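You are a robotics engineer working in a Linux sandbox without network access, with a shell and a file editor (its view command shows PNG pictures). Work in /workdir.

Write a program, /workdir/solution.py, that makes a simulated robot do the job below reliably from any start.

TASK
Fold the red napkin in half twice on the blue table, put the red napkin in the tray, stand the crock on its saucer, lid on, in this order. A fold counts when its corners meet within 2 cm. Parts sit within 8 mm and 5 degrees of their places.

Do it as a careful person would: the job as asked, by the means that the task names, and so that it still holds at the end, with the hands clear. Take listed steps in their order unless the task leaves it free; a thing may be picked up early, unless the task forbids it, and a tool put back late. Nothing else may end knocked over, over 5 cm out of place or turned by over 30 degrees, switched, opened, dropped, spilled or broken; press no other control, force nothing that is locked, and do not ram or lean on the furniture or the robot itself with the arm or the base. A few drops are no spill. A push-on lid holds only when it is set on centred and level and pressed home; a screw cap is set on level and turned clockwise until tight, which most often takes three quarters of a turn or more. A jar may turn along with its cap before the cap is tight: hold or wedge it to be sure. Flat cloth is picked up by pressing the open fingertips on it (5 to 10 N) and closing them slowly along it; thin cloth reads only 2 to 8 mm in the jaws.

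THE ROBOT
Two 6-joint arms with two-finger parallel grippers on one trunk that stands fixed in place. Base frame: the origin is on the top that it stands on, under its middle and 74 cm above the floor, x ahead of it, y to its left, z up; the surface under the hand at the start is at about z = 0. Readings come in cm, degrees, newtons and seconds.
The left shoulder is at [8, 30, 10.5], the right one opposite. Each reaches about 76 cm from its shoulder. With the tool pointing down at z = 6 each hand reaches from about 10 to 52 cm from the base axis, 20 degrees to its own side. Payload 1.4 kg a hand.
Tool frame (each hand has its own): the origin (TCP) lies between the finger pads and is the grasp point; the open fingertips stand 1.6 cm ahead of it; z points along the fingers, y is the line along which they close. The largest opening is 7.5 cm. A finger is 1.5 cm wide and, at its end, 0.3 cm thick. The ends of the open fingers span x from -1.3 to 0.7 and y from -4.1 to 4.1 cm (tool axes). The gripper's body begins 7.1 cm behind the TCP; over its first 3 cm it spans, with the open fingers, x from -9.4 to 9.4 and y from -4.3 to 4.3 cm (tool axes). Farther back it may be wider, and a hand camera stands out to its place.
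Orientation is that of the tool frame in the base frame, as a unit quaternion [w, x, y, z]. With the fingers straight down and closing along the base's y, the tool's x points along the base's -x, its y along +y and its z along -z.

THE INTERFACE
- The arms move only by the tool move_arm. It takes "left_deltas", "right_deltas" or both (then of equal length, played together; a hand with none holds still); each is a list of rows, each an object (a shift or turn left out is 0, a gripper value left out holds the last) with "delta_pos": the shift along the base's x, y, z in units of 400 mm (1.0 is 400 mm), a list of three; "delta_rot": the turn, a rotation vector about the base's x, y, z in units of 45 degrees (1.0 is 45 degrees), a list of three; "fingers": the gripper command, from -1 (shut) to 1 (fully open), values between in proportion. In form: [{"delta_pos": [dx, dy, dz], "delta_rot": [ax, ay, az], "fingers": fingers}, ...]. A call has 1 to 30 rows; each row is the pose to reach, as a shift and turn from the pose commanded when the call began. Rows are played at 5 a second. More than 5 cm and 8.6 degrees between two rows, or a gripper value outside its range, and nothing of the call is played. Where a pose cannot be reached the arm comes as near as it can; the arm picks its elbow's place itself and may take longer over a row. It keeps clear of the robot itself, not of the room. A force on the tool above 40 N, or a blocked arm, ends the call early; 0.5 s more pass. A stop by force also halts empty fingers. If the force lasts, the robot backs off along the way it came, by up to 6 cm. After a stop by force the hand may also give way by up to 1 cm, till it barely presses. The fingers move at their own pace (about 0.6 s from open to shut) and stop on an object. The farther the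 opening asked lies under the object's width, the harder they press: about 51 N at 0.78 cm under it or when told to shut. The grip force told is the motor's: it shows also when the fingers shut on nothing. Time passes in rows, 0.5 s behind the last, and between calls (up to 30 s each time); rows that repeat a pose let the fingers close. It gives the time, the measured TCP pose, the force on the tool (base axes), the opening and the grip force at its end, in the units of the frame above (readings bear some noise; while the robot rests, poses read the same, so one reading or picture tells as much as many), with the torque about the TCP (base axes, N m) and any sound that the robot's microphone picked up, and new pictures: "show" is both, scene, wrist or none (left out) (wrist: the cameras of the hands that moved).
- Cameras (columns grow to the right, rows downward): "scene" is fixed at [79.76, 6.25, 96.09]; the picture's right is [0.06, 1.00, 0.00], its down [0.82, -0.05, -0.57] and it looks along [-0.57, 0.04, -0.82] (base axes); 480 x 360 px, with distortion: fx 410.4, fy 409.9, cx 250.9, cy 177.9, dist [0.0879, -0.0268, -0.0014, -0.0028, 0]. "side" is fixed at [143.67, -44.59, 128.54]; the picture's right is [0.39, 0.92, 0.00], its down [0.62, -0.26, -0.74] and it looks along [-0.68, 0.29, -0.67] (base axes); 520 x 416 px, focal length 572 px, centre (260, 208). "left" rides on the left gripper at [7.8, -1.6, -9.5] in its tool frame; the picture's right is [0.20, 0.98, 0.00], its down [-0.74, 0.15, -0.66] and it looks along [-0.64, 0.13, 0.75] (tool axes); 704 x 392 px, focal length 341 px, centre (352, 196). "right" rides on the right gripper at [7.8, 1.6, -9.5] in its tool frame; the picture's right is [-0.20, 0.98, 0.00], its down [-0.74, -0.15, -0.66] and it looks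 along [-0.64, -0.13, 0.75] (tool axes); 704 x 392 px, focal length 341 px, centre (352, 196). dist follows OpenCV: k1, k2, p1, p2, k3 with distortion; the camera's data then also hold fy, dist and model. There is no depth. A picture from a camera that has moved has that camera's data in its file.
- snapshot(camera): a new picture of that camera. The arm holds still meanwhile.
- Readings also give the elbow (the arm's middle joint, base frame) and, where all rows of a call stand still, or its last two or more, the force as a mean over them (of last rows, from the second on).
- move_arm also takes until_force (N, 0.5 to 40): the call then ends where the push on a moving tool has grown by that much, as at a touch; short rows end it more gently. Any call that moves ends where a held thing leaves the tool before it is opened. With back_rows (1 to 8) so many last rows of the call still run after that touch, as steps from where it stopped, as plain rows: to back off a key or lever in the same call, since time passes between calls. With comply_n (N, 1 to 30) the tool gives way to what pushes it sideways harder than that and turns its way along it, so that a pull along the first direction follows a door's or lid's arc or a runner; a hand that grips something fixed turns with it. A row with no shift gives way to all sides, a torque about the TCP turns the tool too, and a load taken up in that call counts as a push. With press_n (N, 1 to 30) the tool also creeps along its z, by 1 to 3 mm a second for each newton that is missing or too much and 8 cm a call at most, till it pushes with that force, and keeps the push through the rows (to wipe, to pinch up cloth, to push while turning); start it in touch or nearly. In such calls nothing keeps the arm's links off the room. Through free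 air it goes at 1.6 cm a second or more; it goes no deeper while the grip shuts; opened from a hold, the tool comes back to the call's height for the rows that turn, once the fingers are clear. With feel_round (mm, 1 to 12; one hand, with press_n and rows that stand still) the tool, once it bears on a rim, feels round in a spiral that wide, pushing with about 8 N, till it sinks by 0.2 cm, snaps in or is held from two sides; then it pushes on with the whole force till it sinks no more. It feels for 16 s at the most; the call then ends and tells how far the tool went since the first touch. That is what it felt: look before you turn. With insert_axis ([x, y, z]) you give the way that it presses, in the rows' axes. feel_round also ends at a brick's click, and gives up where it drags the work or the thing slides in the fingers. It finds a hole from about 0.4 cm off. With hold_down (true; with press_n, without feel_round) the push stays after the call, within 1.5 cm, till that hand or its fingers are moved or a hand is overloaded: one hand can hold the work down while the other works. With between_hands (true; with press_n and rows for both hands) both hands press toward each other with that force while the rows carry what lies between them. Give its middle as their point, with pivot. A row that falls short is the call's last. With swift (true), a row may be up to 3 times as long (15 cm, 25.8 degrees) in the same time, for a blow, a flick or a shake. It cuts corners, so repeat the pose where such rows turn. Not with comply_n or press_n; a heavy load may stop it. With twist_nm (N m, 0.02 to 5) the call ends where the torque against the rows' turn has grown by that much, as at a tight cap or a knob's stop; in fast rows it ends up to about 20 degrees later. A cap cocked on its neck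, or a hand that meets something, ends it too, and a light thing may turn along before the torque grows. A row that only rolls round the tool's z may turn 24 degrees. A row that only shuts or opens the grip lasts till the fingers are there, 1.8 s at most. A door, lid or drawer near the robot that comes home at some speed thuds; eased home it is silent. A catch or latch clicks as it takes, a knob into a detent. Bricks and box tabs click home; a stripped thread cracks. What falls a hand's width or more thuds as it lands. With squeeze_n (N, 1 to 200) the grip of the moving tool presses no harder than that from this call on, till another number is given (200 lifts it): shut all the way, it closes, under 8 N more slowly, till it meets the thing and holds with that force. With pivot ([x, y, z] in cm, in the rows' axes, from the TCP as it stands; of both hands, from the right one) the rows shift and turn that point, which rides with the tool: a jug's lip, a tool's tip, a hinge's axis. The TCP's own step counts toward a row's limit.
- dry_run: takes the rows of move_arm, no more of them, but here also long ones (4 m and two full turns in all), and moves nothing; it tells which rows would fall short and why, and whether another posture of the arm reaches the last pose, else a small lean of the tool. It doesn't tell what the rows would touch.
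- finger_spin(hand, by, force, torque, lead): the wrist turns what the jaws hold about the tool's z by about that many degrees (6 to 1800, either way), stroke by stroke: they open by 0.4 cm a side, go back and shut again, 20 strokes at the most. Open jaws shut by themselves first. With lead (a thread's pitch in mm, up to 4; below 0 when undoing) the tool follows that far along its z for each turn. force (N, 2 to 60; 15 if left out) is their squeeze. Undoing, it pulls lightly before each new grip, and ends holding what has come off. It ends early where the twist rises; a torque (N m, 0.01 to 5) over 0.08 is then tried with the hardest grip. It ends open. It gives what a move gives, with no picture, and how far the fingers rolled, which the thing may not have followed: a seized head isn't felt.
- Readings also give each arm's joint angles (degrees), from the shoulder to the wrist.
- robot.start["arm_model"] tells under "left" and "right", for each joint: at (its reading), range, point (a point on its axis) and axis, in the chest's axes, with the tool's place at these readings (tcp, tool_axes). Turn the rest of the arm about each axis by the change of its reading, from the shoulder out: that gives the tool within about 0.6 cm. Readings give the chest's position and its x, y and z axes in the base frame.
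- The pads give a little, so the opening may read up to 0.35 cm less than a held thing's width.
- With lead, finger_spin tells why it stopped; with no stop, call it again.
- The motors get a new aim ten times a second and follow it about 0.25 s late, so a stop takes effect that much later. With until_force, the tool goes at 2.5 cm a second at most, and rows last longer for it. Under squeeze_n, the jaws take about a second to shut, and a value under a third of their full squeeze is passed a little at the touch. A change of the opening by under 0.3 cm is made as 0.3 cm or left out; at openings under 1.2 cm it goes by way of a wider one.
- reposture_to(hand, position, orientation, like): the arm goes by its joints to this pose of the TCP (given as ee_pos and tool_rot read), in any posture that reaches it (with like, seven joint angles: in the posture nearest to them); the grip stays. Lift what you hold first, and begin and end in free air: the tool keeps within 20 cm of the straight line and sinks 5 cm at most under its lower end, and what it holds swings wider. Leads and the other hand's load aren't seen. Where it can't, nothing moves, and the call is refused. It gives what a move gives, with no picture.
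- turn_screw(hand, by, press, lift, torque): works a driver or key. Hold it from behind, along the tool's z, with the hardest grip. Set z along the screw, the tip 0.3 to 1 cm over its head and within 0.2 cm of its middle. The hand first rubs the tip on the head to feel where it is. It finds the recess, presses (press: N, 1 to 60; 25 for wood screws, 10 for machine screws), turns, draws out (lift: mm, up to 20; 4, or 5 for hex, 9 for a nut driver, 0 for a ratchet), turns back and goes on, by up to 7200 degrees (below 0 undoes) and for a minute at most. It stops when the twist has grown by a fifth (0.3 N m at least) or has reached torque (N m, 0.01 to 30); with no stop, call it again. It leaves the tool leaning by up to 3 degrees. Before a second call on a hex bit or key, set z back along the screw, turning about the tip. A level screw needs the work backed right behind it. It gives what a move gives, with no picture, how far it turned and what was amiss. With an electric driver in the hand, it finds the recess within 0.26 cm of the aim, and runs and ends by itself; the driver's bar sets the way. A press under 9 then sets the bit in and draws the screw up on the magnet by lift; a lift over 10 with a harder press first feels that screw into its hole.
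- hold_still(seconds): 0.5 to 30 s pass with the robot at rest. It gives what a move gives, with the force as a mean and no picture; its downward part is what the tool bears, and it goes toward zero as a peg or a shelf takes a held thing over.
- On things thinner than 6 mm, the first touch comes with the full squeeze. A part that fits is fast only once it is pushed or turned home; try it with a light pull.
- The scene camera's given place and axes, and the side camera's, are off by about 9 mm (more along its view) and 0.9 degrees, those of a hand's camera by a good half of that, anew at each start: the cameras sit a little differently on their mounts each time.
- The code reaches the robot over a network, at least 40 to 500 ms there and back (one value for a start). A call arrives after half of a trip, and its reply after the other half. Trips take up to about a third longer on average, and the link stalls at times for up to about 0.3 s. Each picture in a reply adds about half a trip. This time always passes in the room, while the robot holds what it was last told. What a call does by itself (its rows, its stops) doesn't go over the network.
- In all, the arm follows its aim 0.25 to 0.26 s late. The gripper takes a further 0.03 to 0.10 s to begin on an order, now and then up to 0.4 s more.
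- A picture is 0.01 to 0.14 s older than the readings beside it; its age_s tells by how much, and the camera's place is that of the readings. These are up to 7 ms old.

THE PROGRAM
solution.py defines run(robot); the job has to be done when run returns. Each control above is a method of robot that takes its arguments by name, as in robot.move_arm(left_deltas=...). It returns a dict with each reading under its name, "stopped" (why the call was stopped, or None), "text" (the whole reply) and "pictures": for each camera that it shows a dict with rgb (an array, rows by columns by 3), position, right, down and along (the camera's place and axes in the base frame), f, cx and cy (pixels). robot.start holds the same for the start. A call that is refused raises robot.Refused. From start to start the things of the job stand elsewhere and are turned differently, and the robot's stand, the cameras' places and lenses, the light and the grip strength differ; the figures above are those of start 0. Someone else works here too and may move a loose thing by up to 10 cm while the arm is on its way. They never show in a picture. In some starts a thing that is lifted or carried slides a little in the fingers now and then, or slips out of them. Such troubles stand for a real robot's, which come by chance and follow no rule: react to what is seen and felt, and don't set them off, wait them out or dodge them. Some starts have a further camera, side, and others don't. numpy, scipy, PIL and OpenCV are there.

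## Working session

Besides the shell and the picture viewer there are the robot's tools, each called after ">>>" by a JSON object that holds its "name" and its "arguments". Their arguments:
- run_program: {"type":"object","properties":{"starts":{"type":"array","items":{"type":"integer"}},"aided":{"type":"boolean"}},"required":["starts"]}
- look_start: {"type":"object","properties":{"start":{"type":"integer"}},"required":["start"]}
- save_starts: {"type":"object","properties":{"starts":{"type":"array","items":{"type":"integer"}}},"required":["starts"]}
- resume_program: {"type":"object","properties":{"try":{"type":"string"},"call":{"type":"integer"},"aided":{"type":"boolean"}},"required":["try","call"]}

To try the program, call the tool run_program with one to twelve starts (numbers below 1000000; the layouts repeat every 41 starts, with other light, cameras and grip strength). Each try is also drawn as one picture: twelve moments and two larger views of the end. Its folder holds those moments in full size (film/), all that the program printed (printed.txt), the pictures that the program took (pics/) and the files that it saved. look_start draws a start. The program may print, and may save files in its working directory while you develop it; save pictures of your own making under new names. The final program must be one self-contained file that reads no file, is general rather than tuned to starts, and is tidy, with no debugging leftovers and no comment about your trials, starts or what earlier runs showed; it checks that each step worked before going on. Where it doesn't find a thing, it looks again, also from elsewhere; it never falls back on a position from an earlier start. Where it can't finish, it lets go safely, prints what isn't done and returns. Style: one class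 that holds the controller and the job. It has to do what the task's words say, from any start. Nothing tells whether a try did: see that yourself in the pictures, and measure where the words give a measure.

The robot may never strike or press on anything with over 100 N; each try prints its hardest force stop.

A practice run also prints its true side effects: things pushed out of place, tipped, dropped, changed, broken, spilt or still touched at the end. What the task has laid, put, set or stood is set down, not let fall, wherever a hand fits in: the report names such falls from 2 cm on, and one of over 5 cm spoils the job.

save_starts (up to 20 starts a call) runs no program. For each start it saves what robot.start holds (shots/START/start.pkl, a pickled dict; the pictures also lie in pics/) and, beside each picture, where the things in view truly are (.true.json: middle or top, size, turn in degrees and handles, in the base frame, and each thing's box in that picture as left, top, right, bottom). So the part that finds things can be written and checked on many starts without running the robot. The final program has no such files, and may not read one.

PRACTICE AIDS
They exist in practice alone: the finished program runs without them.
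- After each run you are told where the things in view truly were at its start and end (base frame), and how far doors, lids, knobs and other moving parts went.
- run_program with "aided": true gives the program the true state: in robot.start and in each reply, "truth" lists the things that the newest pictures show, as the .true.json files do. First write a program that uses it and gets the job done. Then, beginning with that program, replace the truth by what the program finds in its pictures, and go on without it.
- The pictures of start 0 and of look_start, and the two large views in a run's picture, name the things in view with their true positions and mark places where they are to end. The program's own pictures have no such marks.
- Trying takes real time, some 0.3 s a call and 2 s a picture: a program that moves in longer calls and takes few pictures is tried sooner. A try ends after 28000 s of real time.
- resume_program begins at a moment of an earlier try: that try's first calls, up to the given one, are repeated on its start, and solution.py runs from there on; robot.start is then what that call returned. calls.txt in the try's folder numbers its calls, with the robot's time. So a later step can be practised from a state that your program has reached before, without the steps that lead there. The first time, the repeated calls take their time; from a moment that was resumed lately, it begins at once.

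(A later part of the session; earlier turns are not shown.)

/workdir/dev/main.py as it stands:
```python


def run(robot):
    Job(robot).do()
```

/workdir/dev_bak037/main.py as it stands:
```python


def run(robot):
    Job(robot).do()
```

View /workdir/tmp/m.png

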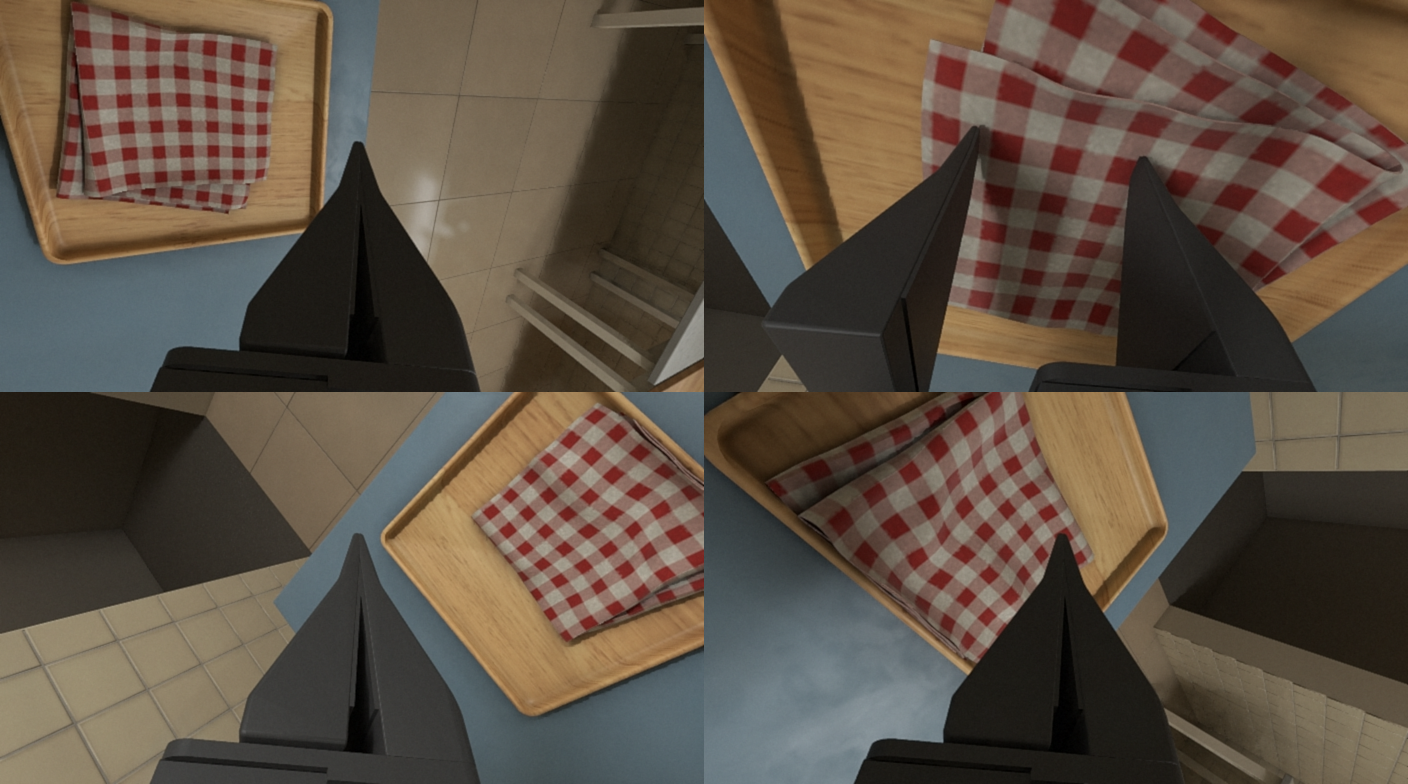

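```bash
cd /workdir; grep -h "lower tip\|slack\|shut\| nap \|!" runs/028_*/log.txt runs/029_*/log.txt | cut -c1-170 | head -30; sed -n 60,72p dev/x18.py | cut -c1-200; rm -f tmp/m.png; python3 - <<'EOF'
import cv2,numpy as np,glob
ims=[]
for r in ('027','028'):
    f=sorted(glob.glob(f'runs/{r}_*/pics/*_left.png')); print([x.split('/')[-1] for x in f]); ims+=[cv2.imread(n) for n in f[-3:-1]]
cv2.imwrite('tmp/m.png',np.vstack([np.hstack(ims[i:i+2]) for i in (0,2)]))
EOF
```

```text
[5 280s]    ! move_arm ['right hand out of reach, approached as far as the arm can: row 4 (row 4: joint 6 at its end (1 is at the shoulder); short by 1.8 cm and 10.0 degr
[8 287s]    nap  [[42.4, -3.8, 0.8], [44.0, -2.8, 0.1], [44.2, -2.2, 0.2], [43.9, -2.7, 0.2]] 0.27 2.2 sides 2.0 0.6 | 0.6 2.0 diag 2.5 0.2
[9 287s] slack 32.76486376342578 edge [32.24 10.56] inner [ 0.22 -0.98]
[15 297s] lower tip -3 -2.63 [31.53 13.1   1.03] [0.6, 1.4, 1.2]
[16 298s] lower tip -1.7 -1.77 [31.84 12.29  0.25] [0.6, 2.3, 4.4]
[17 299s] lower tip -0.5 -0.44 [32.1  10.98  0.09] [1.8, 2.4, 2.3]
[18 301s] lower tip 1.0 0.84 [32.19  9.69  0.05] [-0.6, 2.0, 2.2]
[19 302s] lower tip 2.0 1.93 [32.36  8.61  0.06] [-3.8, 1.6, 1.1]
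[21 304s] shut left [32.75  8.91  2.21] lag [ 0.05 -0.16  0.4 ] F [-0.9, 0.0, 1.8] w 0.0
[22 304s] P shut (1.9, 2.4) [0.  0.  0.8] [1.5 1.  0.1] [1.7 1.6 0.3] [1.4 1.1 0.2] top 2.2
[5 280s]    ! move_arm ['right hand out of reach, approached as far as the arm can: row 4 (row 4: joint 6 at its end (1 is at the shoulder); short by 1.7 cm and 10.0 degr
[8 287s]    nap  [[42.4, -3.8, 0.8], [44.0, -2.8, 0.1], [44.2, -2.2, 0.2], [43.9, -2.7, 0.2]] 0.27 2.2 sides 2.0 0.6 | 0.6 2.0 diag 2.5 0.2
[9 287s] slack 30.38637620845995 edge [32.1 10.7] inner [ 0.26 -0.97]
    p, Q = j.true(hand, j.aimed(hand))
    widths = [2.4, 1.3, 0, 0]
    j.play({hand: [j.command(hand, p - STAY * (OPEN - w) * up, Q) for w in widths]}, {hand: widths})
    j.say(hand, "shut")
    note("shut", hand)
    if HOLD:
        j.nudge({"right": (7 + held) * UP})
        j.rest("right")
    j.nudge({hand: vec(*(0.7 * inner), 2.5)})
    note("lifted", hand)
    tray, spot = j.places["tray"], j.tip(hand)[:2]
    lead = np.linalg.norm(spot - box.mean(0))
    way = max((turn(UP, tray[2] + 90 * k + 45 * (KIND != "edge"))[:2, 0] for k in range(4)), key=lambda w: w @ (unit(tray[:2] - spot) - 0.5 * inner))
['243_left.png', '256_left.png', '258_left.png', '261_left.png', '263_left.png']
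['244_left.png', '261_left.png', '264_left.png', '266_left.png']
```

View /workdir/tmp/m.png

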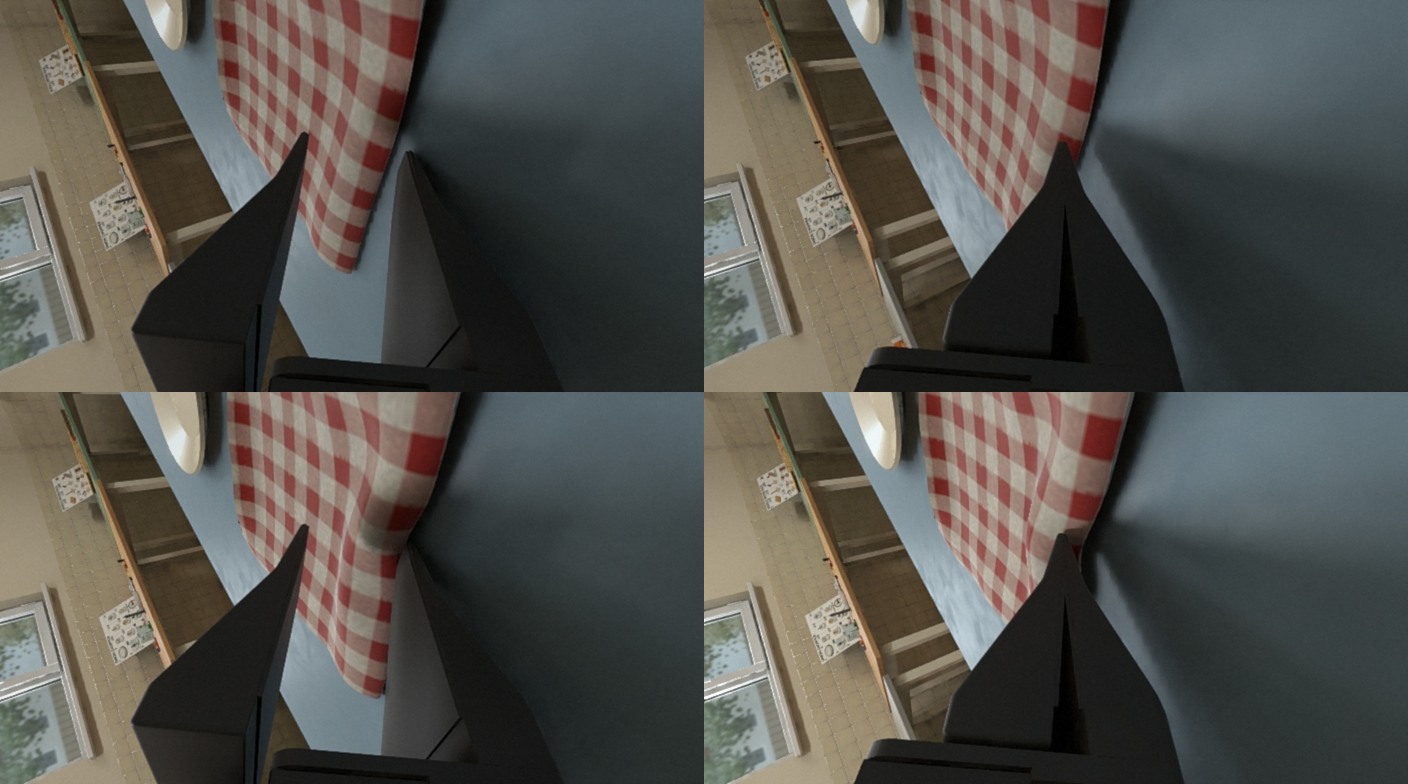

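```bash
cd /workdir; ls; wc -l dev/p*.py dev/main.py; cat dev/build.sh; cat dev/p6_fold.py
```

```text
__pycache__
dev
dev_bak014
dev_bak015
dev_bak016
dev_bak017
dev_bak018
dev_bak022
dev_bak024
dev_bak025
dev_bak037
pics
runs
shots
solution.py
start0
tmp
  132 dev/p1_geom.py
  245 dev/p2_vision.py
  208 dev/p3_cloth.py
  409 dev/p4_base.py
  449 dev/p5_spread.py
  200 dev/p6_fold.py
  155 dev/p7_crock.py
   36 dev/p8_job.py
    4 dev/main.py
 1838 total
#!/bin/bash
# build.sh [experiment file]: without an argument the final program
cd /workdir/dev
if [ -z "$1" ]; then cat p[0-9]*.py main.py > ../solution.py; else cat p[0-9]*.py dev_tail.py res.py xh.py "$1" > ../solution.py; fi
python3 -m py_compile ../solution.py && date
cd /tmp && python3 -c "import sys; sys.path.insert(0,'/workdir'); import solution; print('import ok')"

    # ------------------------------------------------------------ folding

    INSET, WIDE, MORE, FIRM = 2.0, 7.0, 0.3, 0.0

    def carry_over(self, hands, way, goals):
        """Carry the pinched side over in an arc and let it go; goals() tells where the fingertips are to end by now."""
        def poses(hand, goal, stops):
            """The tool's x turns over with the cloth, but is kept from standing steeply."""
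            start, x = starts[hand], first[hand]
            half, level = np.linalg.norm(goal - start) / 2, np.sign(x @ axis) * abs(x[:2] @ way) ** 3 * axis
            return [(vec(*(start + s * (goal - start)), max(z * half, 2.3)),
                     aligned(turn(axis, slope) @ x + math.sin(math.radians(slope)) * level, turn(axis, 30 * s) @ -UP))
                    for s, z, slope in stops]
        axis, starts = np.cross(UP, vec(*way, 0)), {h: self.tip(h)[:2] for h in hands}
        first = {h: unit(self.pose(h)[1][:, 0] * (1, 1, 0)) for h in hands}
        for stops in (((0.2, 0.45, 60), (0.5, 0.9, 90)), ((0.75, 0.52, 120), (0.9, 0.25, 155), (1, 0, 180))):
            ways = {h: poses(h, goal, stops) for h, goal in goals().items()}
            self.carry(ways, step=2.2)
        turns = {h: self.true(h, self.aimed(h))[1] for h in hands}
        self.settle({h: (ways[h][-1][0] - 1.6 * R[:, 2], R) for h, R in turns.items()}, tries=2)
        self.let_go(hands, 3.0)

    def folded(self, guess, height):
        """The outline of the folded napkin, and its corners in the order of those guessed."""
        shape = self.map_napkin(HANDS, ring(guess.mean(0), 0.4 * sides(guess).max() + 4, height), sharp=6.0)
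        box = corners(shape, self.axes[:, 0])
        box = min((np.roll(box, k, 0)[::step] for k in range(4) for step in (1, -1)), key=lambda b: np.linalg.norm(b - guess))
        self.loose = box[:1] if sides(guess).max() < 24 else box[list(FAR)]
        return shape, box

    def tug(self, corner, shift, axes):
        """Shift the top layer's corner: the pressed fingers take a step, one after the other, so one always holds the rest."""
        way = unit(shift)
        point = corner + (self.INSET + self.WIDE / 2 * np.abs(axes @ way)) @ axes
        for hand in sorted(HANDS, key=lambda h: abs(np.linalg.norm(point - BASE[h]) - 34)):
            R = self.stance(hand, point, way, self.WIDE, REST[OTHER[hand]], askew=20)
            if R is not None:
                widths = np.linspace(self.WIDE, self.WIDE - min(np.linalg.norm(shift) + self.MORE, 3.8), 4)
                self.rest(OTHER[hand])
                depth = self.press({hand: Grip(point, R, way)}, self.WIDE, within=0.2, firmer=self.FIRM)[hand]
                self.slide({hand: Grip(point, R, way)}, widths[1:])
                self.slide({hand: Grip(point, R, -way)}, widths[-2::-1])
                self.nudge({hand: (6 + depth) * UP})
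                return

    def align(self, box, hems, height):
        """Tug the top layer till its corners, whose hems are given, lie on those beneath; the outline's corners then."""
        size = vec(len(hems), 1) * SIDE / 2
        for left in reversed(range(6)):
            shape, box = self.folded(box, height)
            misshapen = max(np.abs(sides(box) - size[[1, 0, 1, 0]]).max() - 0.3, ragged(shape.rim, box))
            found = {k: misfit(shape, box, k, hem, size) for k, hem in hems.items()}
            apart, k = max((9 if f is None else np.linalg.norm(f[1]), k) for k, f in found.items())
            if apart < (0.9 if left > 2 else 1.3) and misshapen < 1.5:
                return box
            if misshapen > 5 or not left:
                raise Unfinished("the napkin's corners do not meet")
            if 0.6 < apart < 9:
                self.tug(*found[k], corner_axes(box, k))
            else:
                self.smooth([(box[k], diagonal(box, k))])

    def fold_once(self, square, grips):
        """Carry the near corners of the flat napkin over to the far ones, which the pinch draws along a little."""
        def goals():
            after = self.look("scene")
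            found = [drift(before, after, p) for p in square[list(FAR)]]
            fit, shift = max(found, key=lambda f: f[0])
            if fit > 0.8:
                ends.append(square[list(FAR)] + [s if f > 0.8 and np.linalg.norm(s - shift) < 2.2 else shift for f, s in found])
            if not ends:
                raise Unfinished("the napkin has left its place")
            return {h: ends[-1].mean(0) + (side * span / 2, -3.1) @ square_to(ends[-1], way) for h, side in zip(HANDS, (1, -1))}
        way, ends = unit(square[0] + square[3] - square[1] - square[2]), []
        self.rest(*HANDS)
        before = self.look("scene")
        self.take_side(grips)
        span = np.linalg.norm(self.tip("left") - self.tip("right"))
        if span < SIDE - 4.5:
            raise Unfinished("the napkin was not taken by its corners")
        self.carry_over(HANDS, way, goals)
        self.loose = ends[-1]
        return ends[-1][[0, 0, 1, 1]] - np.outer((0, 1, 1, 0), SIDE / 2 * square_to(ends[-1], way)[1])

    def awkward(self, hand, points):
        return np.maximum(0, np.abs(np.linalg.norm(np.reshape(points, (-1, 2)) - BASE[hand], axis=1) - 33) - 9).sum()

    def shifts(self, box):
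        """The shifts by which the folded napkin can be slid over the table, each with a cost for the way and the place."""
        found, room = [], self.clearance(border(box)).min()
        for shift in 2.0 * (np.indices((17, 17)).reshape(2, -1).T - 8):
            passing = [self.clearance(border(box + s * shift)).min() for s in (0.25, 0.5, 0.75, 1)]
            if not shift.any() or min(passing) > min(0.5, room - 1) and self.margin(box + shift) > 0:
                found.append((shift, 3 * max(0, 3.5 - passing[-1]) + 0.1 * np.linalg.norm(shift) + 3 * shift.any()))
        return found

    def haul(self, hand, point):
        """How awkward it is for a hand to take the napkin at a point and bring it to the tray."""
        return self.awkward(hand, point) + 3 * max(0, np.linalg.norm(self.places["tray"][:2] - BASE[hand]) - 52)

    def second_fold(self, box, shifts):
        """The best way to fold the doubled napkin after one of these shifts: shift, hand, grip, and which corners go to which."""
        options = []
        for n, (shift, cost) in enumerate(shifts):
            middle = box.mean(0) + shift
            cost += min(self.haul(h, middle) for h in HANDS) / 2
            for ks in ((0, 1, 3, 2), (3, 2, 0, 1)):
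                ends = (box[list(ks)] + shift).reshape(2, 2, 2).mean(1)
                facing = unit(ends[0] - middle) @ unit(self.places["tray"][:2] - middle)
                options += [(cost + self.awkward(h, ends) + 40 * max(0, 0.3 - facing), n, h, ks) for h in HANDS]
        for _, n, hand, ks in sorted(options):
            start, end = (box[list(ks)] + shifts[n][0]).reshape(2, 2, 2)
            way, rested = square_to(start, end[0] - start[0])[1], REST[OTHER[hand]]
            grip = self.edge_grip(hand, start.mean(0), way, 6.0, 2, other=rested, askew=10)
            if grip and self.stance(hand, end.mean(0) - 4 * way, way, 3.0, rested, askew=10) is not None:
                return shifts[n][0], hand, grip, ks
        raise Unfinished("the doubled napkin is out of reach")

    def tray_grip(self, box, shifts):
        """The best way to take the quartered napkin by its last fold after one of these shifts: shift, hand and grip."""
        edge, inner = box[2:].mean(0), square_to(box[2:], box[0] - box[3])[1]
        options = [(cost + self.haul(h, edge + shift), n, h) for n, (shift, cost) in enumerate(shifts) for h in HANDS]
        for _, n, hand in sorted(options)[:100]:
            grip = self.edge_grip(hand, edge + shifts[n][0], inner, 5.0, 4, other=REST[OTHER[hand]], askew=20)
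            if grip and np.linalg.norm(self.places["tray"][:2] - BASE[hand]) < 65:
                return shifts[n][0], hand, grip
        raise Unfinished("the folded napkin is out of reach")

    def shove(self, box, shift):
        """Slide the folded napkin over the table with the fingertips; where its corners should be then."""
        point, across = box.mean(0) + 2.5 * unit(shift), unit(box[0] - box[3])
        for hand in sorted(HANDS, key=lambda h: np.linalg.norm(point - BASE[h])):
            R = self.stance(hand, point, across, 7.5, REST[OTHER[hand]], askew=30)
            if R is not None:
                self.rest(OTHER[hand])
                depth = self.press({hand: Grip(point, R, across)}, 7.5)[hand]
                self.nudge({hand: vec(*shift, 0)}, step=1.2)
                self.nudge({hand: (7 + depth) * UP})
                return box + shift
        return box

    def square_up(self, box, hems):
        """Bring the doubled napkin to a good place for its second fold, stroke its corners flat and make them meet."""
        for k in range(3):
            shift = self.second_fold(box, self.shifts(box))[0]
            if k and not shift.any():
                break
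            box = self.folded(self.shove(box, shift) if shift.any() else box, 0.6)[1]
        self.smooth([(box[k], diagonal(box, k)) for k in FAR])
        return self.align(box, {0: hems[[0, 1]], 3: hems[[2, 1]]}, 0.6)

    def fold_again(self, box, hems):
        """Carry one end of the doubled napkin over to the other.

        Gives its corners then, from the open one along that end, and the hems of the corner that lies on top.
        """
        _, hand, grip, ks = self.second_fold(box, [(np.zeros(2), 0)])
        start, end = box[list(ks)].reshape(2, 2, 2)
        self.rest(OTHER[hand])
        spot = self.pinch({hand: grip}, 6.0, within=0.15)[hand][:2]
        if self.width(hand) <= 0.11:
            raise Unfinished("the doubled napkin could not be pinched")
        way = square_to(start + end, grip.way)[1]
        goal = end[0] + (square_to(start, way) @ (spot - start[0]) * (1, -1) + (0.5, 0.1)) @ square_to(end, way)
        self.carry_over([hand], way, lambda: {hand: goal})
        box, hem = np.vstack([end, end[::-1] - SIDE / 2 * way]), hems[[min(ks[0], 2), 3]]
        self.smooth([(end.mean(0) - 0.8 * way, -way)])
        self.smooth([(box[0], diagonal(box, 0))])
        return self.align(box, {0: hem}, 1.0), hem

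    def to_tray(self, box, hem):
        """Take the quartered napkin by its last fold and draw it over the rim into the middle of the tray."""
        shift, hand, grip = self.tray_grip(box, self.shifts(box))
        if shift.any():
            box = self.folded(self.shove(box, shift), 1.0)[1]
            _, hand, grip = self.tray_grip(box, [(np.zeros(2), 0)])
        self.rest(OTHER[hand])
        self.locate("tray", hand)
        self.pinch({hand: grip}, 5.0, within=0.2)
        if self.width(hand) <= 0.11:
            raise Unfinished("the folded napkin could not be pinched")
        tray, spot, inner = self.places["tray"], self.tip(hand)[:2], grip.way
        way = max((turn(UP, tray[2] + 90 * k)[:2, 0] for k in range(4)), key=lambda w: w @ (unit(tray[:2] - spot) - 0.5 * inner))
        end, yaw, spin = tray[:2] + 9 * way, heading(self.pose(hand)[1][:, 1]) - 90, wrap(heading(way) - heading(-inner))
        far = np.linalg.norm(end - spot)
        curve = bezier([spot, spot - far / 4 * inner, end - far / 2.5 * way, end], 9)[1:]
        heights = np.minimum(5.0, 2.6 + np.linalg.norm(curve - end, axis=1) / 3)
        self.carry({hand: [(vec(*curve[k], heights[k]), tool(yaw + spin * min(1, (k + 1) / 6))) for k in range(8)]}, step=2.0)
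        self.let_go([hand], 3.0)
        box = self.align(tray[:2] + (box - box.mean(0)) @ turn(UP, -spin)[:2, :2], {0: hem}, 1.6)
        if distance_to("tray", self.places["tray"], box).max() > -0.6:
            raise Unfinished("the napkin did not get into the tray")
        return box

    def fold_and_store(self):
        shape, square, grips = self.spread()
        pattern = hems(shape, square)
        box = self.square_up(self.fold_once(square, grips), pattern)
        return self.to_tray(*self.fold_again(box, pattern))
```

```bash
cd /workdir; cat dev/p5_spread.py
```

```text
    # ------------------------------------------------------------ room on the table

    def clearance(self, xy, things=STUFF):
        """Level distance from points to the nearest of these things or part of the robot's stand."""
        gaps = [distance_to(n, self.places[n], xy) for n in things] + [np.linalg.norm(xy, axis=-1) - 6]
        for hand in HANDS:
            local = np.abs(xy - BASE[hand]) - (4.5, 10)
            gaps.append(np.linalg.norm(np.maximum(local, 0), axis=-1) + np.minimum(local.max(-1), 0))
        return np.min(gaps, axis=0)

    def crockery(self):
        """The crock and the lid as balls."""
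        return np.array([[*self.places["crock"][:2], 2, 6.5], [*self.places["lid"][:2], 0, 4.5]])

    def room(self, things):
        """The coarse map's points, and their distance from these things and the table's edge."""
        xy = plane(MAP_ORIGIN, MAP_STEP, MAP_SHAPE, 0)[..., :2]
        room = np.minimum(self.clearance(xy, things), self.inside + 1.5)
        return xy, np.where((self.inside > -1) & (xy[..., 0] > 0), room, -50).astype(np.float32)

    def margin(self, xy):
        """How far the outermost of these points lies inside the table's edge."""
        return sample(self.inside, (np.reshape(xy, (-1, 2)) - MAP_ORIGIN)[:, ::-1] / MAP_STEP + 0.5, -1).min()

    def best_zone(self, things):
        """Merit, middle and turn of the best square among these things on which to lay the napkin out."""
        xy, room = self.room(things)
        grid = (np.indices((91, 91)) - 45.0).transpose(1, 2, 0) * MAP_STEP
        best = (-np.inf,)
        for angle in range(-50, 51, 5):
            axes = turn(UP, angle)[:2, :2]
            score = cv2.erode(room, (np.abs(grid @ axes).max(2) <= SIDE / 2).astype(np.uint8))
            score = np.minimum(score, 4) + 2 * np.minimum(score, 0)
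            for hand, side in zip(HANDS, (1, -1)):
                near, far = (np.linalg.norm(xy + axes @ (u, 14 * side) - BASE[hand], axis=2) for u in (-14, 14))
                score = score - 0.1 * np.maximum(far - 46, 0) - 0.7 * np.maximum(np.maximum(near, far) - 57, 0)
                score = score - 0.25 * np.maximum(18 - near, 0)
                arm = xy + axes @ (-14, 14 * side) - BASE[hand]
                along = np.clip(-(arm @ BASE[hand]) / (arm ** 2).sum(2).clip(1), 0, 1)
                score = score - 0.4 * np.maximum(16 - np.linalg.norm(BASE[hand] + along[..., None] * arm, axis=2), 0)
            best = max(best, (score.max() - abs(angle) / 15, *xy[np.unravel_index(score.argmax(), score.shape)], angle))
        return best

    def plan_zone(self):
        """Choose that square; the things that have to make way for it."""
        options = []
        for movable in ((), ("lid",), ("crock",), ("lid", "crock")):
            merit, *zone = self.best_zone([n for n in STUFF if n not in movable])
            options.append((merit - 4 * len(movable), zone, movable))
            if max(options)[0] > 3 - 4 * max(1, len(movable)):
                break
        merit, zone, movable = max(options)
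        self.middle, self.axes = vec(*zone[:2], 0), turn(UP, zone[2])
        self.near = min(HANDS, key=lambda h: np.linalg.norm(self.middle[:2] - BASE[h]))
        self.far = OTHER[self.near]
        return movable

    def at(self, ahead, aside, z, hand):
        """A point given from the middle of that square; aside counts toward this hand's side."""
        return self.middle + self.axes @ vec(ahead, aside if hand == "left" else -aside, z)

    # ------------------------------------------------------------ handling cloth

    def hidden(self, camera):
        """Balls of the arms that stand between a camera and the table."""
        return [ball for h in HANDS for ball in body(h, self.angles(h) + self.errors[h][:6])[:6 if h == camera else None]
                if h != camera or ball[2] < 15]

    def map_napkin(self, hands, guess, matters=None, sharp=3.2):
        """Picture the napkin, which should lie about a ring of points, till its outline is known where it matters."""
        points = plane(guess.mean(0)[:2] - CELL * CELLS / 2, CELL, (CELLS, CELLS), guess[0, 2])
        evidence, red = np.zeros((2, CELLS, CELLS)), np.zeros((CELLS, CELLS))
        used = {h: [] for h in hands}
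        wanted = guess
        for k in range(4):
            hand = min(hands, key=lambda h: np.linalg.norm(wanted.mean(0)[:2] - BASE[h]) + 12 * len(used[h]))
            used[hand].append(self.lookout(hand, wanted, 0.0, used[hand]))
            views = self.visit({hand: used[hand][-1]}, 0.0)
            if not k:
                views.append(self.look("scene"))
                self.watch(views[-1])
            for view in views:
                new = cloth_evidence(view, points, self.hidden(view["name"]))
                evidence, red = np.maximum(evidence, new[:2]), np.where(new[0] > evidence[0], new[2], red)
            mask = silhouette(*evidence)
            if mask.sum() * CELL ** 2 > 30:
                edge = cv2.morphologyEx(mask, cv2.MORPH_GRADIENT, np.ones((7, 7), np.uint8)) > 0
                wanted = points[edge & (evidence.max(0) < sharp)]
                wanted = wanted[matters(wanted[:, :2])] if matters else wanted
                if len(wanted) < 40:
                    break
        if mask.sum() * CELL ** 2 <= 30:
            raise Unfinished("the napkin is not to be seen")
        self.places["napkin"] = points[mask > 0].mean(0)
        return shape_of(points[..., :2], mask, red)

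    def stance(self, hand, point, across, opening, other=None, askew=90, roll=0, overhang=-0.3, slant=(0, 0)):
        """The tool's turn for a pinch at a point, closing as nearly along a direction as it can; or None."""
        others = body(OTHER[hand], self.aimed(OTHER[hand]) if other is None else other)
        options = []
        for step in range(0, 360, 10):
            yaw, off = heading(across) + 90 + step, abs(wrap(step, 180))
            fingers = point + np.outer((-1, 1), turn(UP, yaw)[:2, 1]) * opening / 2
            rim = distance_to("tray", self.places["tray"], np.vstack([fingers, fingers + 1.2 * turn(UP, yaw)[:2, 0]]))
            room = min(self.clearance(fingers, RIMS).min() - 1, self.margin(fingers) + overhang, max(rim.min() - 0.9, -rim.max() - 1.8))
            cost = off / 20 + abs(wrap(yaw - heading(point - BASE[hand]) - roll)) / 100 + 3 * max(0, 1.0 - room)
            if off <= askew and room > 0.3:
                options += [(cost + abs(lean - turn(UP, yaw)[:2, 0] @ slant) / 15, yaw, lean) for lean in range(-30, 41, 5)]
        for cost, yaw, lean in sorted(options):
            R = tool(yaw, lean)
            low, high = (self.exactly(hand, vec(*point, z) - 1.6 * R[:, 2], R) for z in (-1, 4))
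            if low is not None and high is not None and gap(low, others) > APART and gap(low[6:-1], self.crockery()) > 0.5:
                return R
        return None

    def edge_grip(self, hand, edge, way, opening, layers=1, **options):
        """The grip with one finger on the cloth and one on the table beside its edge; or None."""
        point = edge + opening / 4 * way
        R = self.stance(hand, point, way, opening, **options)
        return None if R is None else Grip(point, dipped(R, -6.5 * (layers + 2 * math.hypot(*R[:2, 2])) / opening * way), way)

    def both(self, grip):
        """Grips for the two hands at once, by a function of a hand and the other's posture; or None."""
        grips, other = {}, REST[self.near]
        for hand in (self.far, self.near):
            grips[hand] = grip(hand, other)
            if grips[hand] is None:
                return None
            other = self.command(hand, vec(*grips[hand].point, 1.5), grips[hand].turn)
        return grips

    def nudge(self, shifts, step=2.5, **options):
        """Shift the hands' aims, keeping what settle() has made up for."""
        ways = {}
        for hand, shift in shifts.items():
            p, R = self.true(hand, self.aimed(hand))
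            ways[hand] = [(p + shift, R)]
        return self.glide(ways, step=step, **options)

    def tip(self, hand):
        p, R = self.pose(hand)
        return p + 1.6 * R[:, 2]

    def level(self, xy):
        """Height of what lies under a point: the table or the tray's floor."""
        return 0.6 if distance_to("tray", self.places["tray"], xy[:2]) < 0 else 0.0

    def press(self, grips, opening, within=0.3, firmer=0.0):
        """Set the fingertips down at each hand's point and turn, and press; how far they were sent below the touch."""
        # A leaning finger touches with its edge and slides ahead; the arm gives, which raises the finger farther from its base.
        touch = {h: vec(*(xy - 1.5 * R[:2, 2]), self.level(xy) + 0.5 * abs(R[2, 0])) for h, (xy, R, _) in grips.items()}
        turns = {h: dipped(R, (1.1 + 2 * firmer) * unit(xy - BASE[h])) for h, (xy, R, _) in grips.items()}
        above = lambda z: {h: (touch[h] + z * UP - 1.6 * R[:, 2], R) for h, R in turns.items()}
        self.swing({h: self.command(h, *self.within_reach(h, *pose)) for h, pose in above(9).items()}, {h: opening for h in grips})
        self.glide({h: [pose] for h, pose in above(2.5).items()}, step=3.0)
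        self.settle(above(2.5), within, tries=2)
        if any(np.linalg.norm((self.tip(h) - touch[h])[:2]) > 1.2 for h in grips):
            self.nudge({h: 7 * UP for h in grips})
            raise Unfinished("a hand did not get to the napkin")
        depth = {h: 0.3 + firmer + 0.024 * np.linalg.norm(grip.point - BASE[h]) for h, grip in grips.items()}
        self.nudge({h: (touch[h][2] - depth[h] - self.tip(h)[2]) * UP for h in grips}, step=0.8)
        more = {h: min(0.7, (10 - self.state[h + "_force"][2]) / 8) for h in grips if self.state[h + "_force"][2] < 7}
        if more:
            self.nudge({h: -d * UP for h, d in more.items()})
        return {h: d + more.get(h, 0) for h, d in depth.items()}

    def slide(self, grips, widths, share=0.5):
        """Take the pressed fingers through these openings while the one farther into the cloth stays; where that one is."""
        tracks, spots = {}, {}
        for hand, grip in grips.items():
            p, R = self.true(hand, self.aimed(hand))
            inner = R[:, 1] * np.sign(R[:2, 1] @ grip.way) * (1, 1, 0)
            spots[hand] = self.tip(hand) + self.jaws[hand] / 2 * inner
            q, tracks[hand] = self.aimed(hand), []
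            for width in widths:
                ahead = self.posture(hand, p + share * (self.jaws[hand] - width) * inner, R)
                q = q if ahead is None or np.abs(ahead - q).max() > 6.5 else ahead
                tracks[hand].append(q)
        self.play(tracks, {h: widths for h in grips})
        return spots

    def pinch(self, grips, opening, share=0.5, **options):
        """Press the open fingertips on the cloth, shut them slowly and lift a little; where the cloth was taken."""
        depth = self.press(grips, opening, **options)
        self.holding.update(grips)
        widths = np.linspace(opening, 1.3, math.ceil((opening - 1.3) / (1.1 if share else 1.5)) + 1)[1:]
        spots = self.slide(grips, np.r_[widths, [0] * (3 if share else 1)], share)
        self.nudge({h: vec(*2 * share * grip.way, 2.5 + depth[h]) for h, grip in grips.items()})
        return spots

    def holds(self, hand):
        return self.jaws[hand] == 0 and self.width(hand) > 0.04

    def let_go(self, hands, opening=4.0):
        """Open, draw the fingers back and make sure that no cloth has stayed on them."""
        low = {h: self.pose(h) for h in hands}
        ways = {h: [(p - 4 * R[:, 2] + z * UP, R) for z in (0, 5)] for h, (p, R) in low.items()}
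        self.holding.difference_update(hands)
        for attempt in range(4):
            self.hold({h: opening for h in hands})
            self.glide({h: [self.within_reach(h, *pose) for pose in ways[h]] for h in hands}, step=3.0)
            self.hold({h: 0 for h in hands})
            hands = [h for h in hands if self.holds(h)]
            if not hands:
                return
            self.glide({h: [(low[h][0] + UP, low[h][1])] for h in hands}, step=3.0)
            opening = (1.5, 7.5, 4.0, 4.0)[attempt]
        raise Unfinished("the napkin clings to a finger")

    def carry(self, ways, step=4.0, rest=0):
        """Take the fingertips that hold the napkin through these points, each with the tool's turn if the arm reaches so."""
        poses = {h: [] for h in ways}
        for stop in zip(*ways.values()):
            shift = self.leeway([(h, p - 1.6 * R[:, 2], R) for h, (p, R) in zip(ways, stop)])
            for hand, (p, R) in zip(ways, stop):
                R = self.true(hand, self.command(hand, p + shift - 1.6 * R[:, 2], R))[1]
                poses[hand].append((p + shift - 1.6 * R[:, 2], R))
        self.glide(poses, step=step, rest=rest)
        if self.state["stopped"] or not all(map(self.holds, ways)):
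            raise Unfinished("the napkin slipped out of the fingers")

    def radial(self, hand, p, lean=15):
        return tool(heading(p[:2] - BASE[hand]), lean)

    def put_down(self):
        """Lower whatever the hands may still hold of the napkin onto the table, and clear them."""
        hands = sorted(self.holding)
        idle = [h for h in HANDS if h not in hands]
        if idle:
            self.nudge({h: max(0.1, 10 - self.tip(h)[2]) * UP for h in idle})
            self.rest(*idle)
        if hands:
            if max(self.tip(h)[2] for h in hands) > 7:
                ends = {h: self.at(-5, 11, 3, h) for h in hands}
                self.glide({h: [(p + 1.6 * UP, self.radial(h, p))] for h, p in ends.items()})
            self.let_go(hands)

    # ------------------------------------------------------------ laying the napkin out

    def take(self, hand, shape, merit, inset=0.0, missed=0, **options):
        """Pinch the napkin at, or so far inside, the best tip of its outline that can be got at; where it is held."""
        for opening, layers in ((4.0, 1), (5.0, 1.8), (6.0, 2.5), (4.5, 0.7), (7.0, 2.0))[missed:]:
            score = merit(shape.rim) + 6 * pointed(shape)
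            for _ in range(12):
                tip = shape.rim[score.argmax()]
                way = inward(shape, tip)
                grip = self.edge_grip(hand, tip + inset * way, way, opening, 0 if inset else layers, **options)
                if grip:
                    break
                score[np.linalg.norm(shape.rim - tip, axis=1) < 3] -= 100
            else:
                break
            spot = self.pinch({hand: grip}, opening)[hand]
            if self.width(hand) > 0.11:
                return spot
            self.let_go([hand])
            shape = self.map_napkin([hand], ring(tip, 8, 0.3), lambda xy: np.linalg.norm(xy - tip, axis=1) < 9)
        raise Unfinished("the napkin could not be pinched")

    def stretch(self, middle, turns, span):
        """Draw the hands apart until the cloth between them is taut; the span at which it is."""
        while True:
            self.carry({h: [(middle + self.axes[:, 1] * side * span / 2, turns[h])] for h, side in zip(HANDS, (1, -1))}, rest=1)
            got = (self.tip("left") - self.tip("right")) @ self.axes[:, 1]
            if span - got > 2.5 or span > 39.5:
                return got
            span += 4.5

    def lay_out(self, square=False):
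        """Lift the napkin with both hands and lay it on the table toward the robot; how far apart they hold it.

        If they hold two neighbouring corners squarely, the tools turn with the cloth, so that its edge stays straight.
        """
        def pair(ahead, z, span):
            edge = max(12, span / 2)
            return {self.far: self.at(ahead, edge, z, self.far), self.near: self.at(ahead, edge - span, z, self.far)}

        def turns(slope):
            if not square:
                return {h: self.radial(h, self.at(-5, 12, 0, h)) for h in HANDS}
            down, across = turn(self.axes[:, 1], slope) @ self.axes[:, 0], {h: self.middle - self.at(0, 1, 0, h) for h in HANDS}
            return {h: aligned(sense[h] * (across[h] - down), -UP) for h in HANDS}

        def through(*stops, **options):
            self.carry({h: [(pair(ahead, z, span)[h], turns(slope)[h]) for ahead, z, slope in stops] for h in HANDS}, **options)
        tips = {h: self.tip(h) for h in HANDS}
        sense = {h: np.sign(self.pose(h)[1][:, 0] @ (tips[OTHER[h]] - tips[h])) for h in HANDS}
        span = np.linalg.norm((tips["left"] - tips["right"])[:2])
        raised = pair(4, 33, span - 2)
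        self.carry({h: [(vec(*(0.96 * tips[h] + 0.04 * tips[OTHER[h]])[:2], 16), self.pose(h)[1]), (raised[h], turns(90)[h])]
                    for h in HANDS})
        span = self.stretch(sum(raised.values()) / 2, turns(90), span + 2) + 0.3
        deep, low = (29, 1.5) if span < 33 else (25, 3.5)
        first, last = deep - 5, -13.5
        while np.linalg.norm(pair(first, 0, span)[self.far][:2] - BASE[self.far]) > 71:
            first -= 1
        last += max(0, self.leeway([(h, p + 1.6 * UP, turns(0)[h]) for h, p in pair(last, low, span).items()])[0])
        through((first, deep + 3, 90), rest=3)
        # Unless it is to stay, the far side is drawn in further, to where it is easily pinched.
        rise = 0 if square else 2 * max(0, last + deep - 11)
        through((first - 3, deep - 1, 80), (last + 9, 8 + rise / 2, 40), (last, low + rise, 0), (last, low, 0), step=3.0)
        return span

    def lift_heap(self, hand, shape):
        """Take the napkin by a part that sticks out or, if it is folded, by its top layer, and let it hang."""
        def merit(rim):
            cramped = 3 * np.maximum(4 - np.abs(self.clearance(rim)), 0)
            reach = np.linalg.norm(rim - BASE[hand], axis=1)
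            return np.linalg.norm(rim - rim.mean(0), axis=1) - cramped - np.maximum(np.abs(reach - 36) - 16, 0)
        self.rest(OTHER[hand])
        loose, self.loose = self.loose, None
        if loose is None:
            here = self.take(hand, shape, merit)
        else:
            here = self.take(hand, shape, lambda rim: -np.linalg.norm(rim - nearest(loose, BASE[hand]), axis=1), inset=2.8)
        self.carry({hand: [(vec(*(0.8 * here + 0.2 * self.middle)[:2], 30), self.radial(hand, here))]})

    def draw_out(self, shape):
        """Let the heap hang from one hand and trail it on the table; the other hand takes the corner that hung lowest."""
        near, far = self.near, self.far
        if np.linalg.norm(shape.rim - BASE[near], axis=1).min() > 50:
            self.lift_heap(far, shape)
            self.carry({far: [(p, self.radial(far, self.middle)) for p in (self.at(0, 12, 42, far), self.at(0, -3, 4, far))]})
            self.let_go([far])
            self.rest(far)
            shape = self.map_napkin([near], ring(self.middle, 12, 0.3))
        self.lift_heap(near, shape)
        top, end = self.at(2, 24, 40, far), self.at(-4, -20, 9, far)
        self.carry({near: [(p, self.radial(near, top)) for p in (self.at(2, 10, 45, far), top)]}, rest=3)
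        self.carry({near: [(end, tool(0.6 * heading(top - end) + 0.4 * heading(end[:2] - BASE[near]), 25))]})
        way = unit((top - end)[:2])
        shape = self.map_napkin([far], ring(self.at(0, 5, 0, far), 9, 0.3), lambda xy: (xy - end[:2]) @ way > 12)
        self.take(far, shape, lambda rim: rim @ way)

    def take_next(self, shape, way):
        """With the free hand take the corner, one side's length from the held one, that lies farthest along a way."""
        held = self.tip(self.far)[:2]

        def merit(rim):
            return rim @ way - 3 * np.maximum(np.abs(np.linalg.norm(rim - held, axis=1) - 26.5) - 5, 0)
        self.take(self.near, shape, merit)

    def side_corners(self, shape, ks):
        """The tips of the outline at two corners, if they are a side's length apart with straight cloth between; else None."""
        box = corners(shape, self.axes[:, 0])
        a, b = box[list(ks)]
        along = unit(a - b)
        edge = shape.rim[np.abs((shape.rim - a) @ (-along[1], along[0])) < 8]
        if abs(np.linalg.norm(a - b) - SIDE) < 2.5 and blunt(shape, (a, b)).max() < 2.8 and ragged(edge, box) < 2 and shape.area > 550:
            return {"left": nearest(shape.rim, a), "right": nearest(shape.rim, b)}
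        return None

    def open_out(self):
        """Lay the napkin out from both hands, going from corner to corner till it hangs by one of its sides."""
        ahead = self.axes[:2, 0]
        for again in (True, True, True, False):
            span = self.lay_out()
            self.let_go([self.near])
            held = self.tip(self.far)[:2]
            shape = self.map_napkin([self.near], ring(self.at(6, 0, 0, self.far), 15, 0.3), lambda xy: (xy - held) @ ahead > 10)
            if not again or (span < SIDE + 3 or shape.area > 700) and self.side_corners(shape, FAR):
                break
            self.take_next(shape, ahead)
        self.let_go([self.far])

    def side_grips(self, shape, tips):
        """Grips on two neighbouring corners, rolled so that the tools can turn with the cloth; or None."""
        return self.both(lambda h, other: self.edge_grip(h, tips[h], inward(shape, tips[h]), 4.0, other=other,
                                                         askew=50, roll=self.roll(h)))

    def roll(self, hand):
        return math.copysign(90, (self.at(0, 14, 0, hand)[:2] - BASE[hand]) @ self.axes[:2, 1])

    def take_side(self, grips):
        """Take two neighbouring corners, one with each hand."""
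        self.pinch(grips, 4.0, share=0)
        for hand in [h for h in HANDS if self.width(h) <= 0.11]:
            self.let_go([hand])
            point = grips[hand].point
            shape = self.map_napkin([hand], ring(point, 8, 0.3), lambda xy: np.linalg.norm(xy - point, axis=1) < 9)
            self.take(hand, shape, lambda rim: -np.linalg.norm(rim - point, axis=1), roll=self.roll(hand))

    def stroke(self, grips):
        """One finger of each hand holds the cloth down while the other slides out toward its edge."""
        self.rest(*[h for h in HANDS if h not in grips])
        depth = self.press(grips, 1.3)
        self.slide(grips, np.linspace(1.3, 7.0, 6)[1:], share=0.65)
        self.nudge({h: (6 + depth[h]) * UP for h in grips})

    def smooth(self, ends):
        """Stroke the cloth flat toward these ends, each a point and the way into the cloth; two at once if the hands reach."""
        def grip(hand, end, inner, other):
            for angle in (0, 20, -20, 40, -40):
                way = turn(UP, angle)[:2, :2] @ inner
                R = self.stance(hand, end + 1.7 * inner + 0.5 * way, way, 6.0, other, askew=10, overhang=9)
                if R is not None and self.margin(end + 5 * way) > 0.8:
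                    return Grip(end + 1.7 * inner + 3.5 * way, dipped(R, 1.8 * way), way)
            return None
        grips = len(ends) == 2 and self.both(lambda h, other: grip(h, *ends[HANDS.index(h)], other))
        if grips:
            return self.stroke(grips)
        for end, inner in ends:
            for hand in sorted(HANDS, key=lambda h: abs(np.linalg.norm(end - BASE[h]) - 36)):
                found = grip(hand, end, inner, REST[OTHER[hand]])
                if found:
                    self.stroke({hand: found})
                    break

    def lies_flat(self, shape, box):
        return np.abs(sides(box) - SIDE).max() < 1.5 and blunt(shape, box).max() < 2.6 and ragged(shape.rim, box) < 1.6

    def spread(self):
        """Lay the napkin out flat; its outline, its corners and the grips for its first fold."""
        guess, order, strokes = ring(self.places["napkin"], 11, 0.3), [FAR, NEAR], 0
        for _ in range(16):
            shape = self.map_napkin(HANDS, guess)
            if self.disturbed:
                self.make_room()
                continue
            box, guess = corners(shape, self.axes[:, 0]), ring(self.middle, 19, 0.3)
            tips = {ks: self.side_corners(shape, ks) for ks in order}
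            grips = {ks: tips[ks] and self.side_grips(shape, tips[ks]) for ks in order}
            if grips[NEAR] and self.lies_flat(shape, box):
                curled = blunt(shape, box) > (1.0, 1.4, 9)[strokes]
                if not curled.any():
                    return shape, box, grips[NEAR]
                for ks in (FAR, NEAR):
                    self.smooth([(box[k], diagonal(box, k)) for k in ks if curled[k]])
                strokes += 1
                continue
            strokes = 0
            if any(grips.values()):
                order.sort(key=lambda ks: not grips[ks])
                self.take_side(grips[order[0]])
                self.lay_out(square=True)
                self.let_go(HANDS, 3.0)
                order.reverse()
                continue
            if shape.area > 650:
                across = unit((self.at(0, -1, 0, self.far) - self.middle)[:2])
                self.rest(self.near)
                self.take(self.far, shape, lambda rim: rim @ (0.5 * self.axes[:2, 0] - across))
                self.take_next(shape, across)
            else:
                self.draw_out(shape)
            self.open_out()
            order = [FAR, NEAR]
        raise Unfinished("the napkin would not lie flat")
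```

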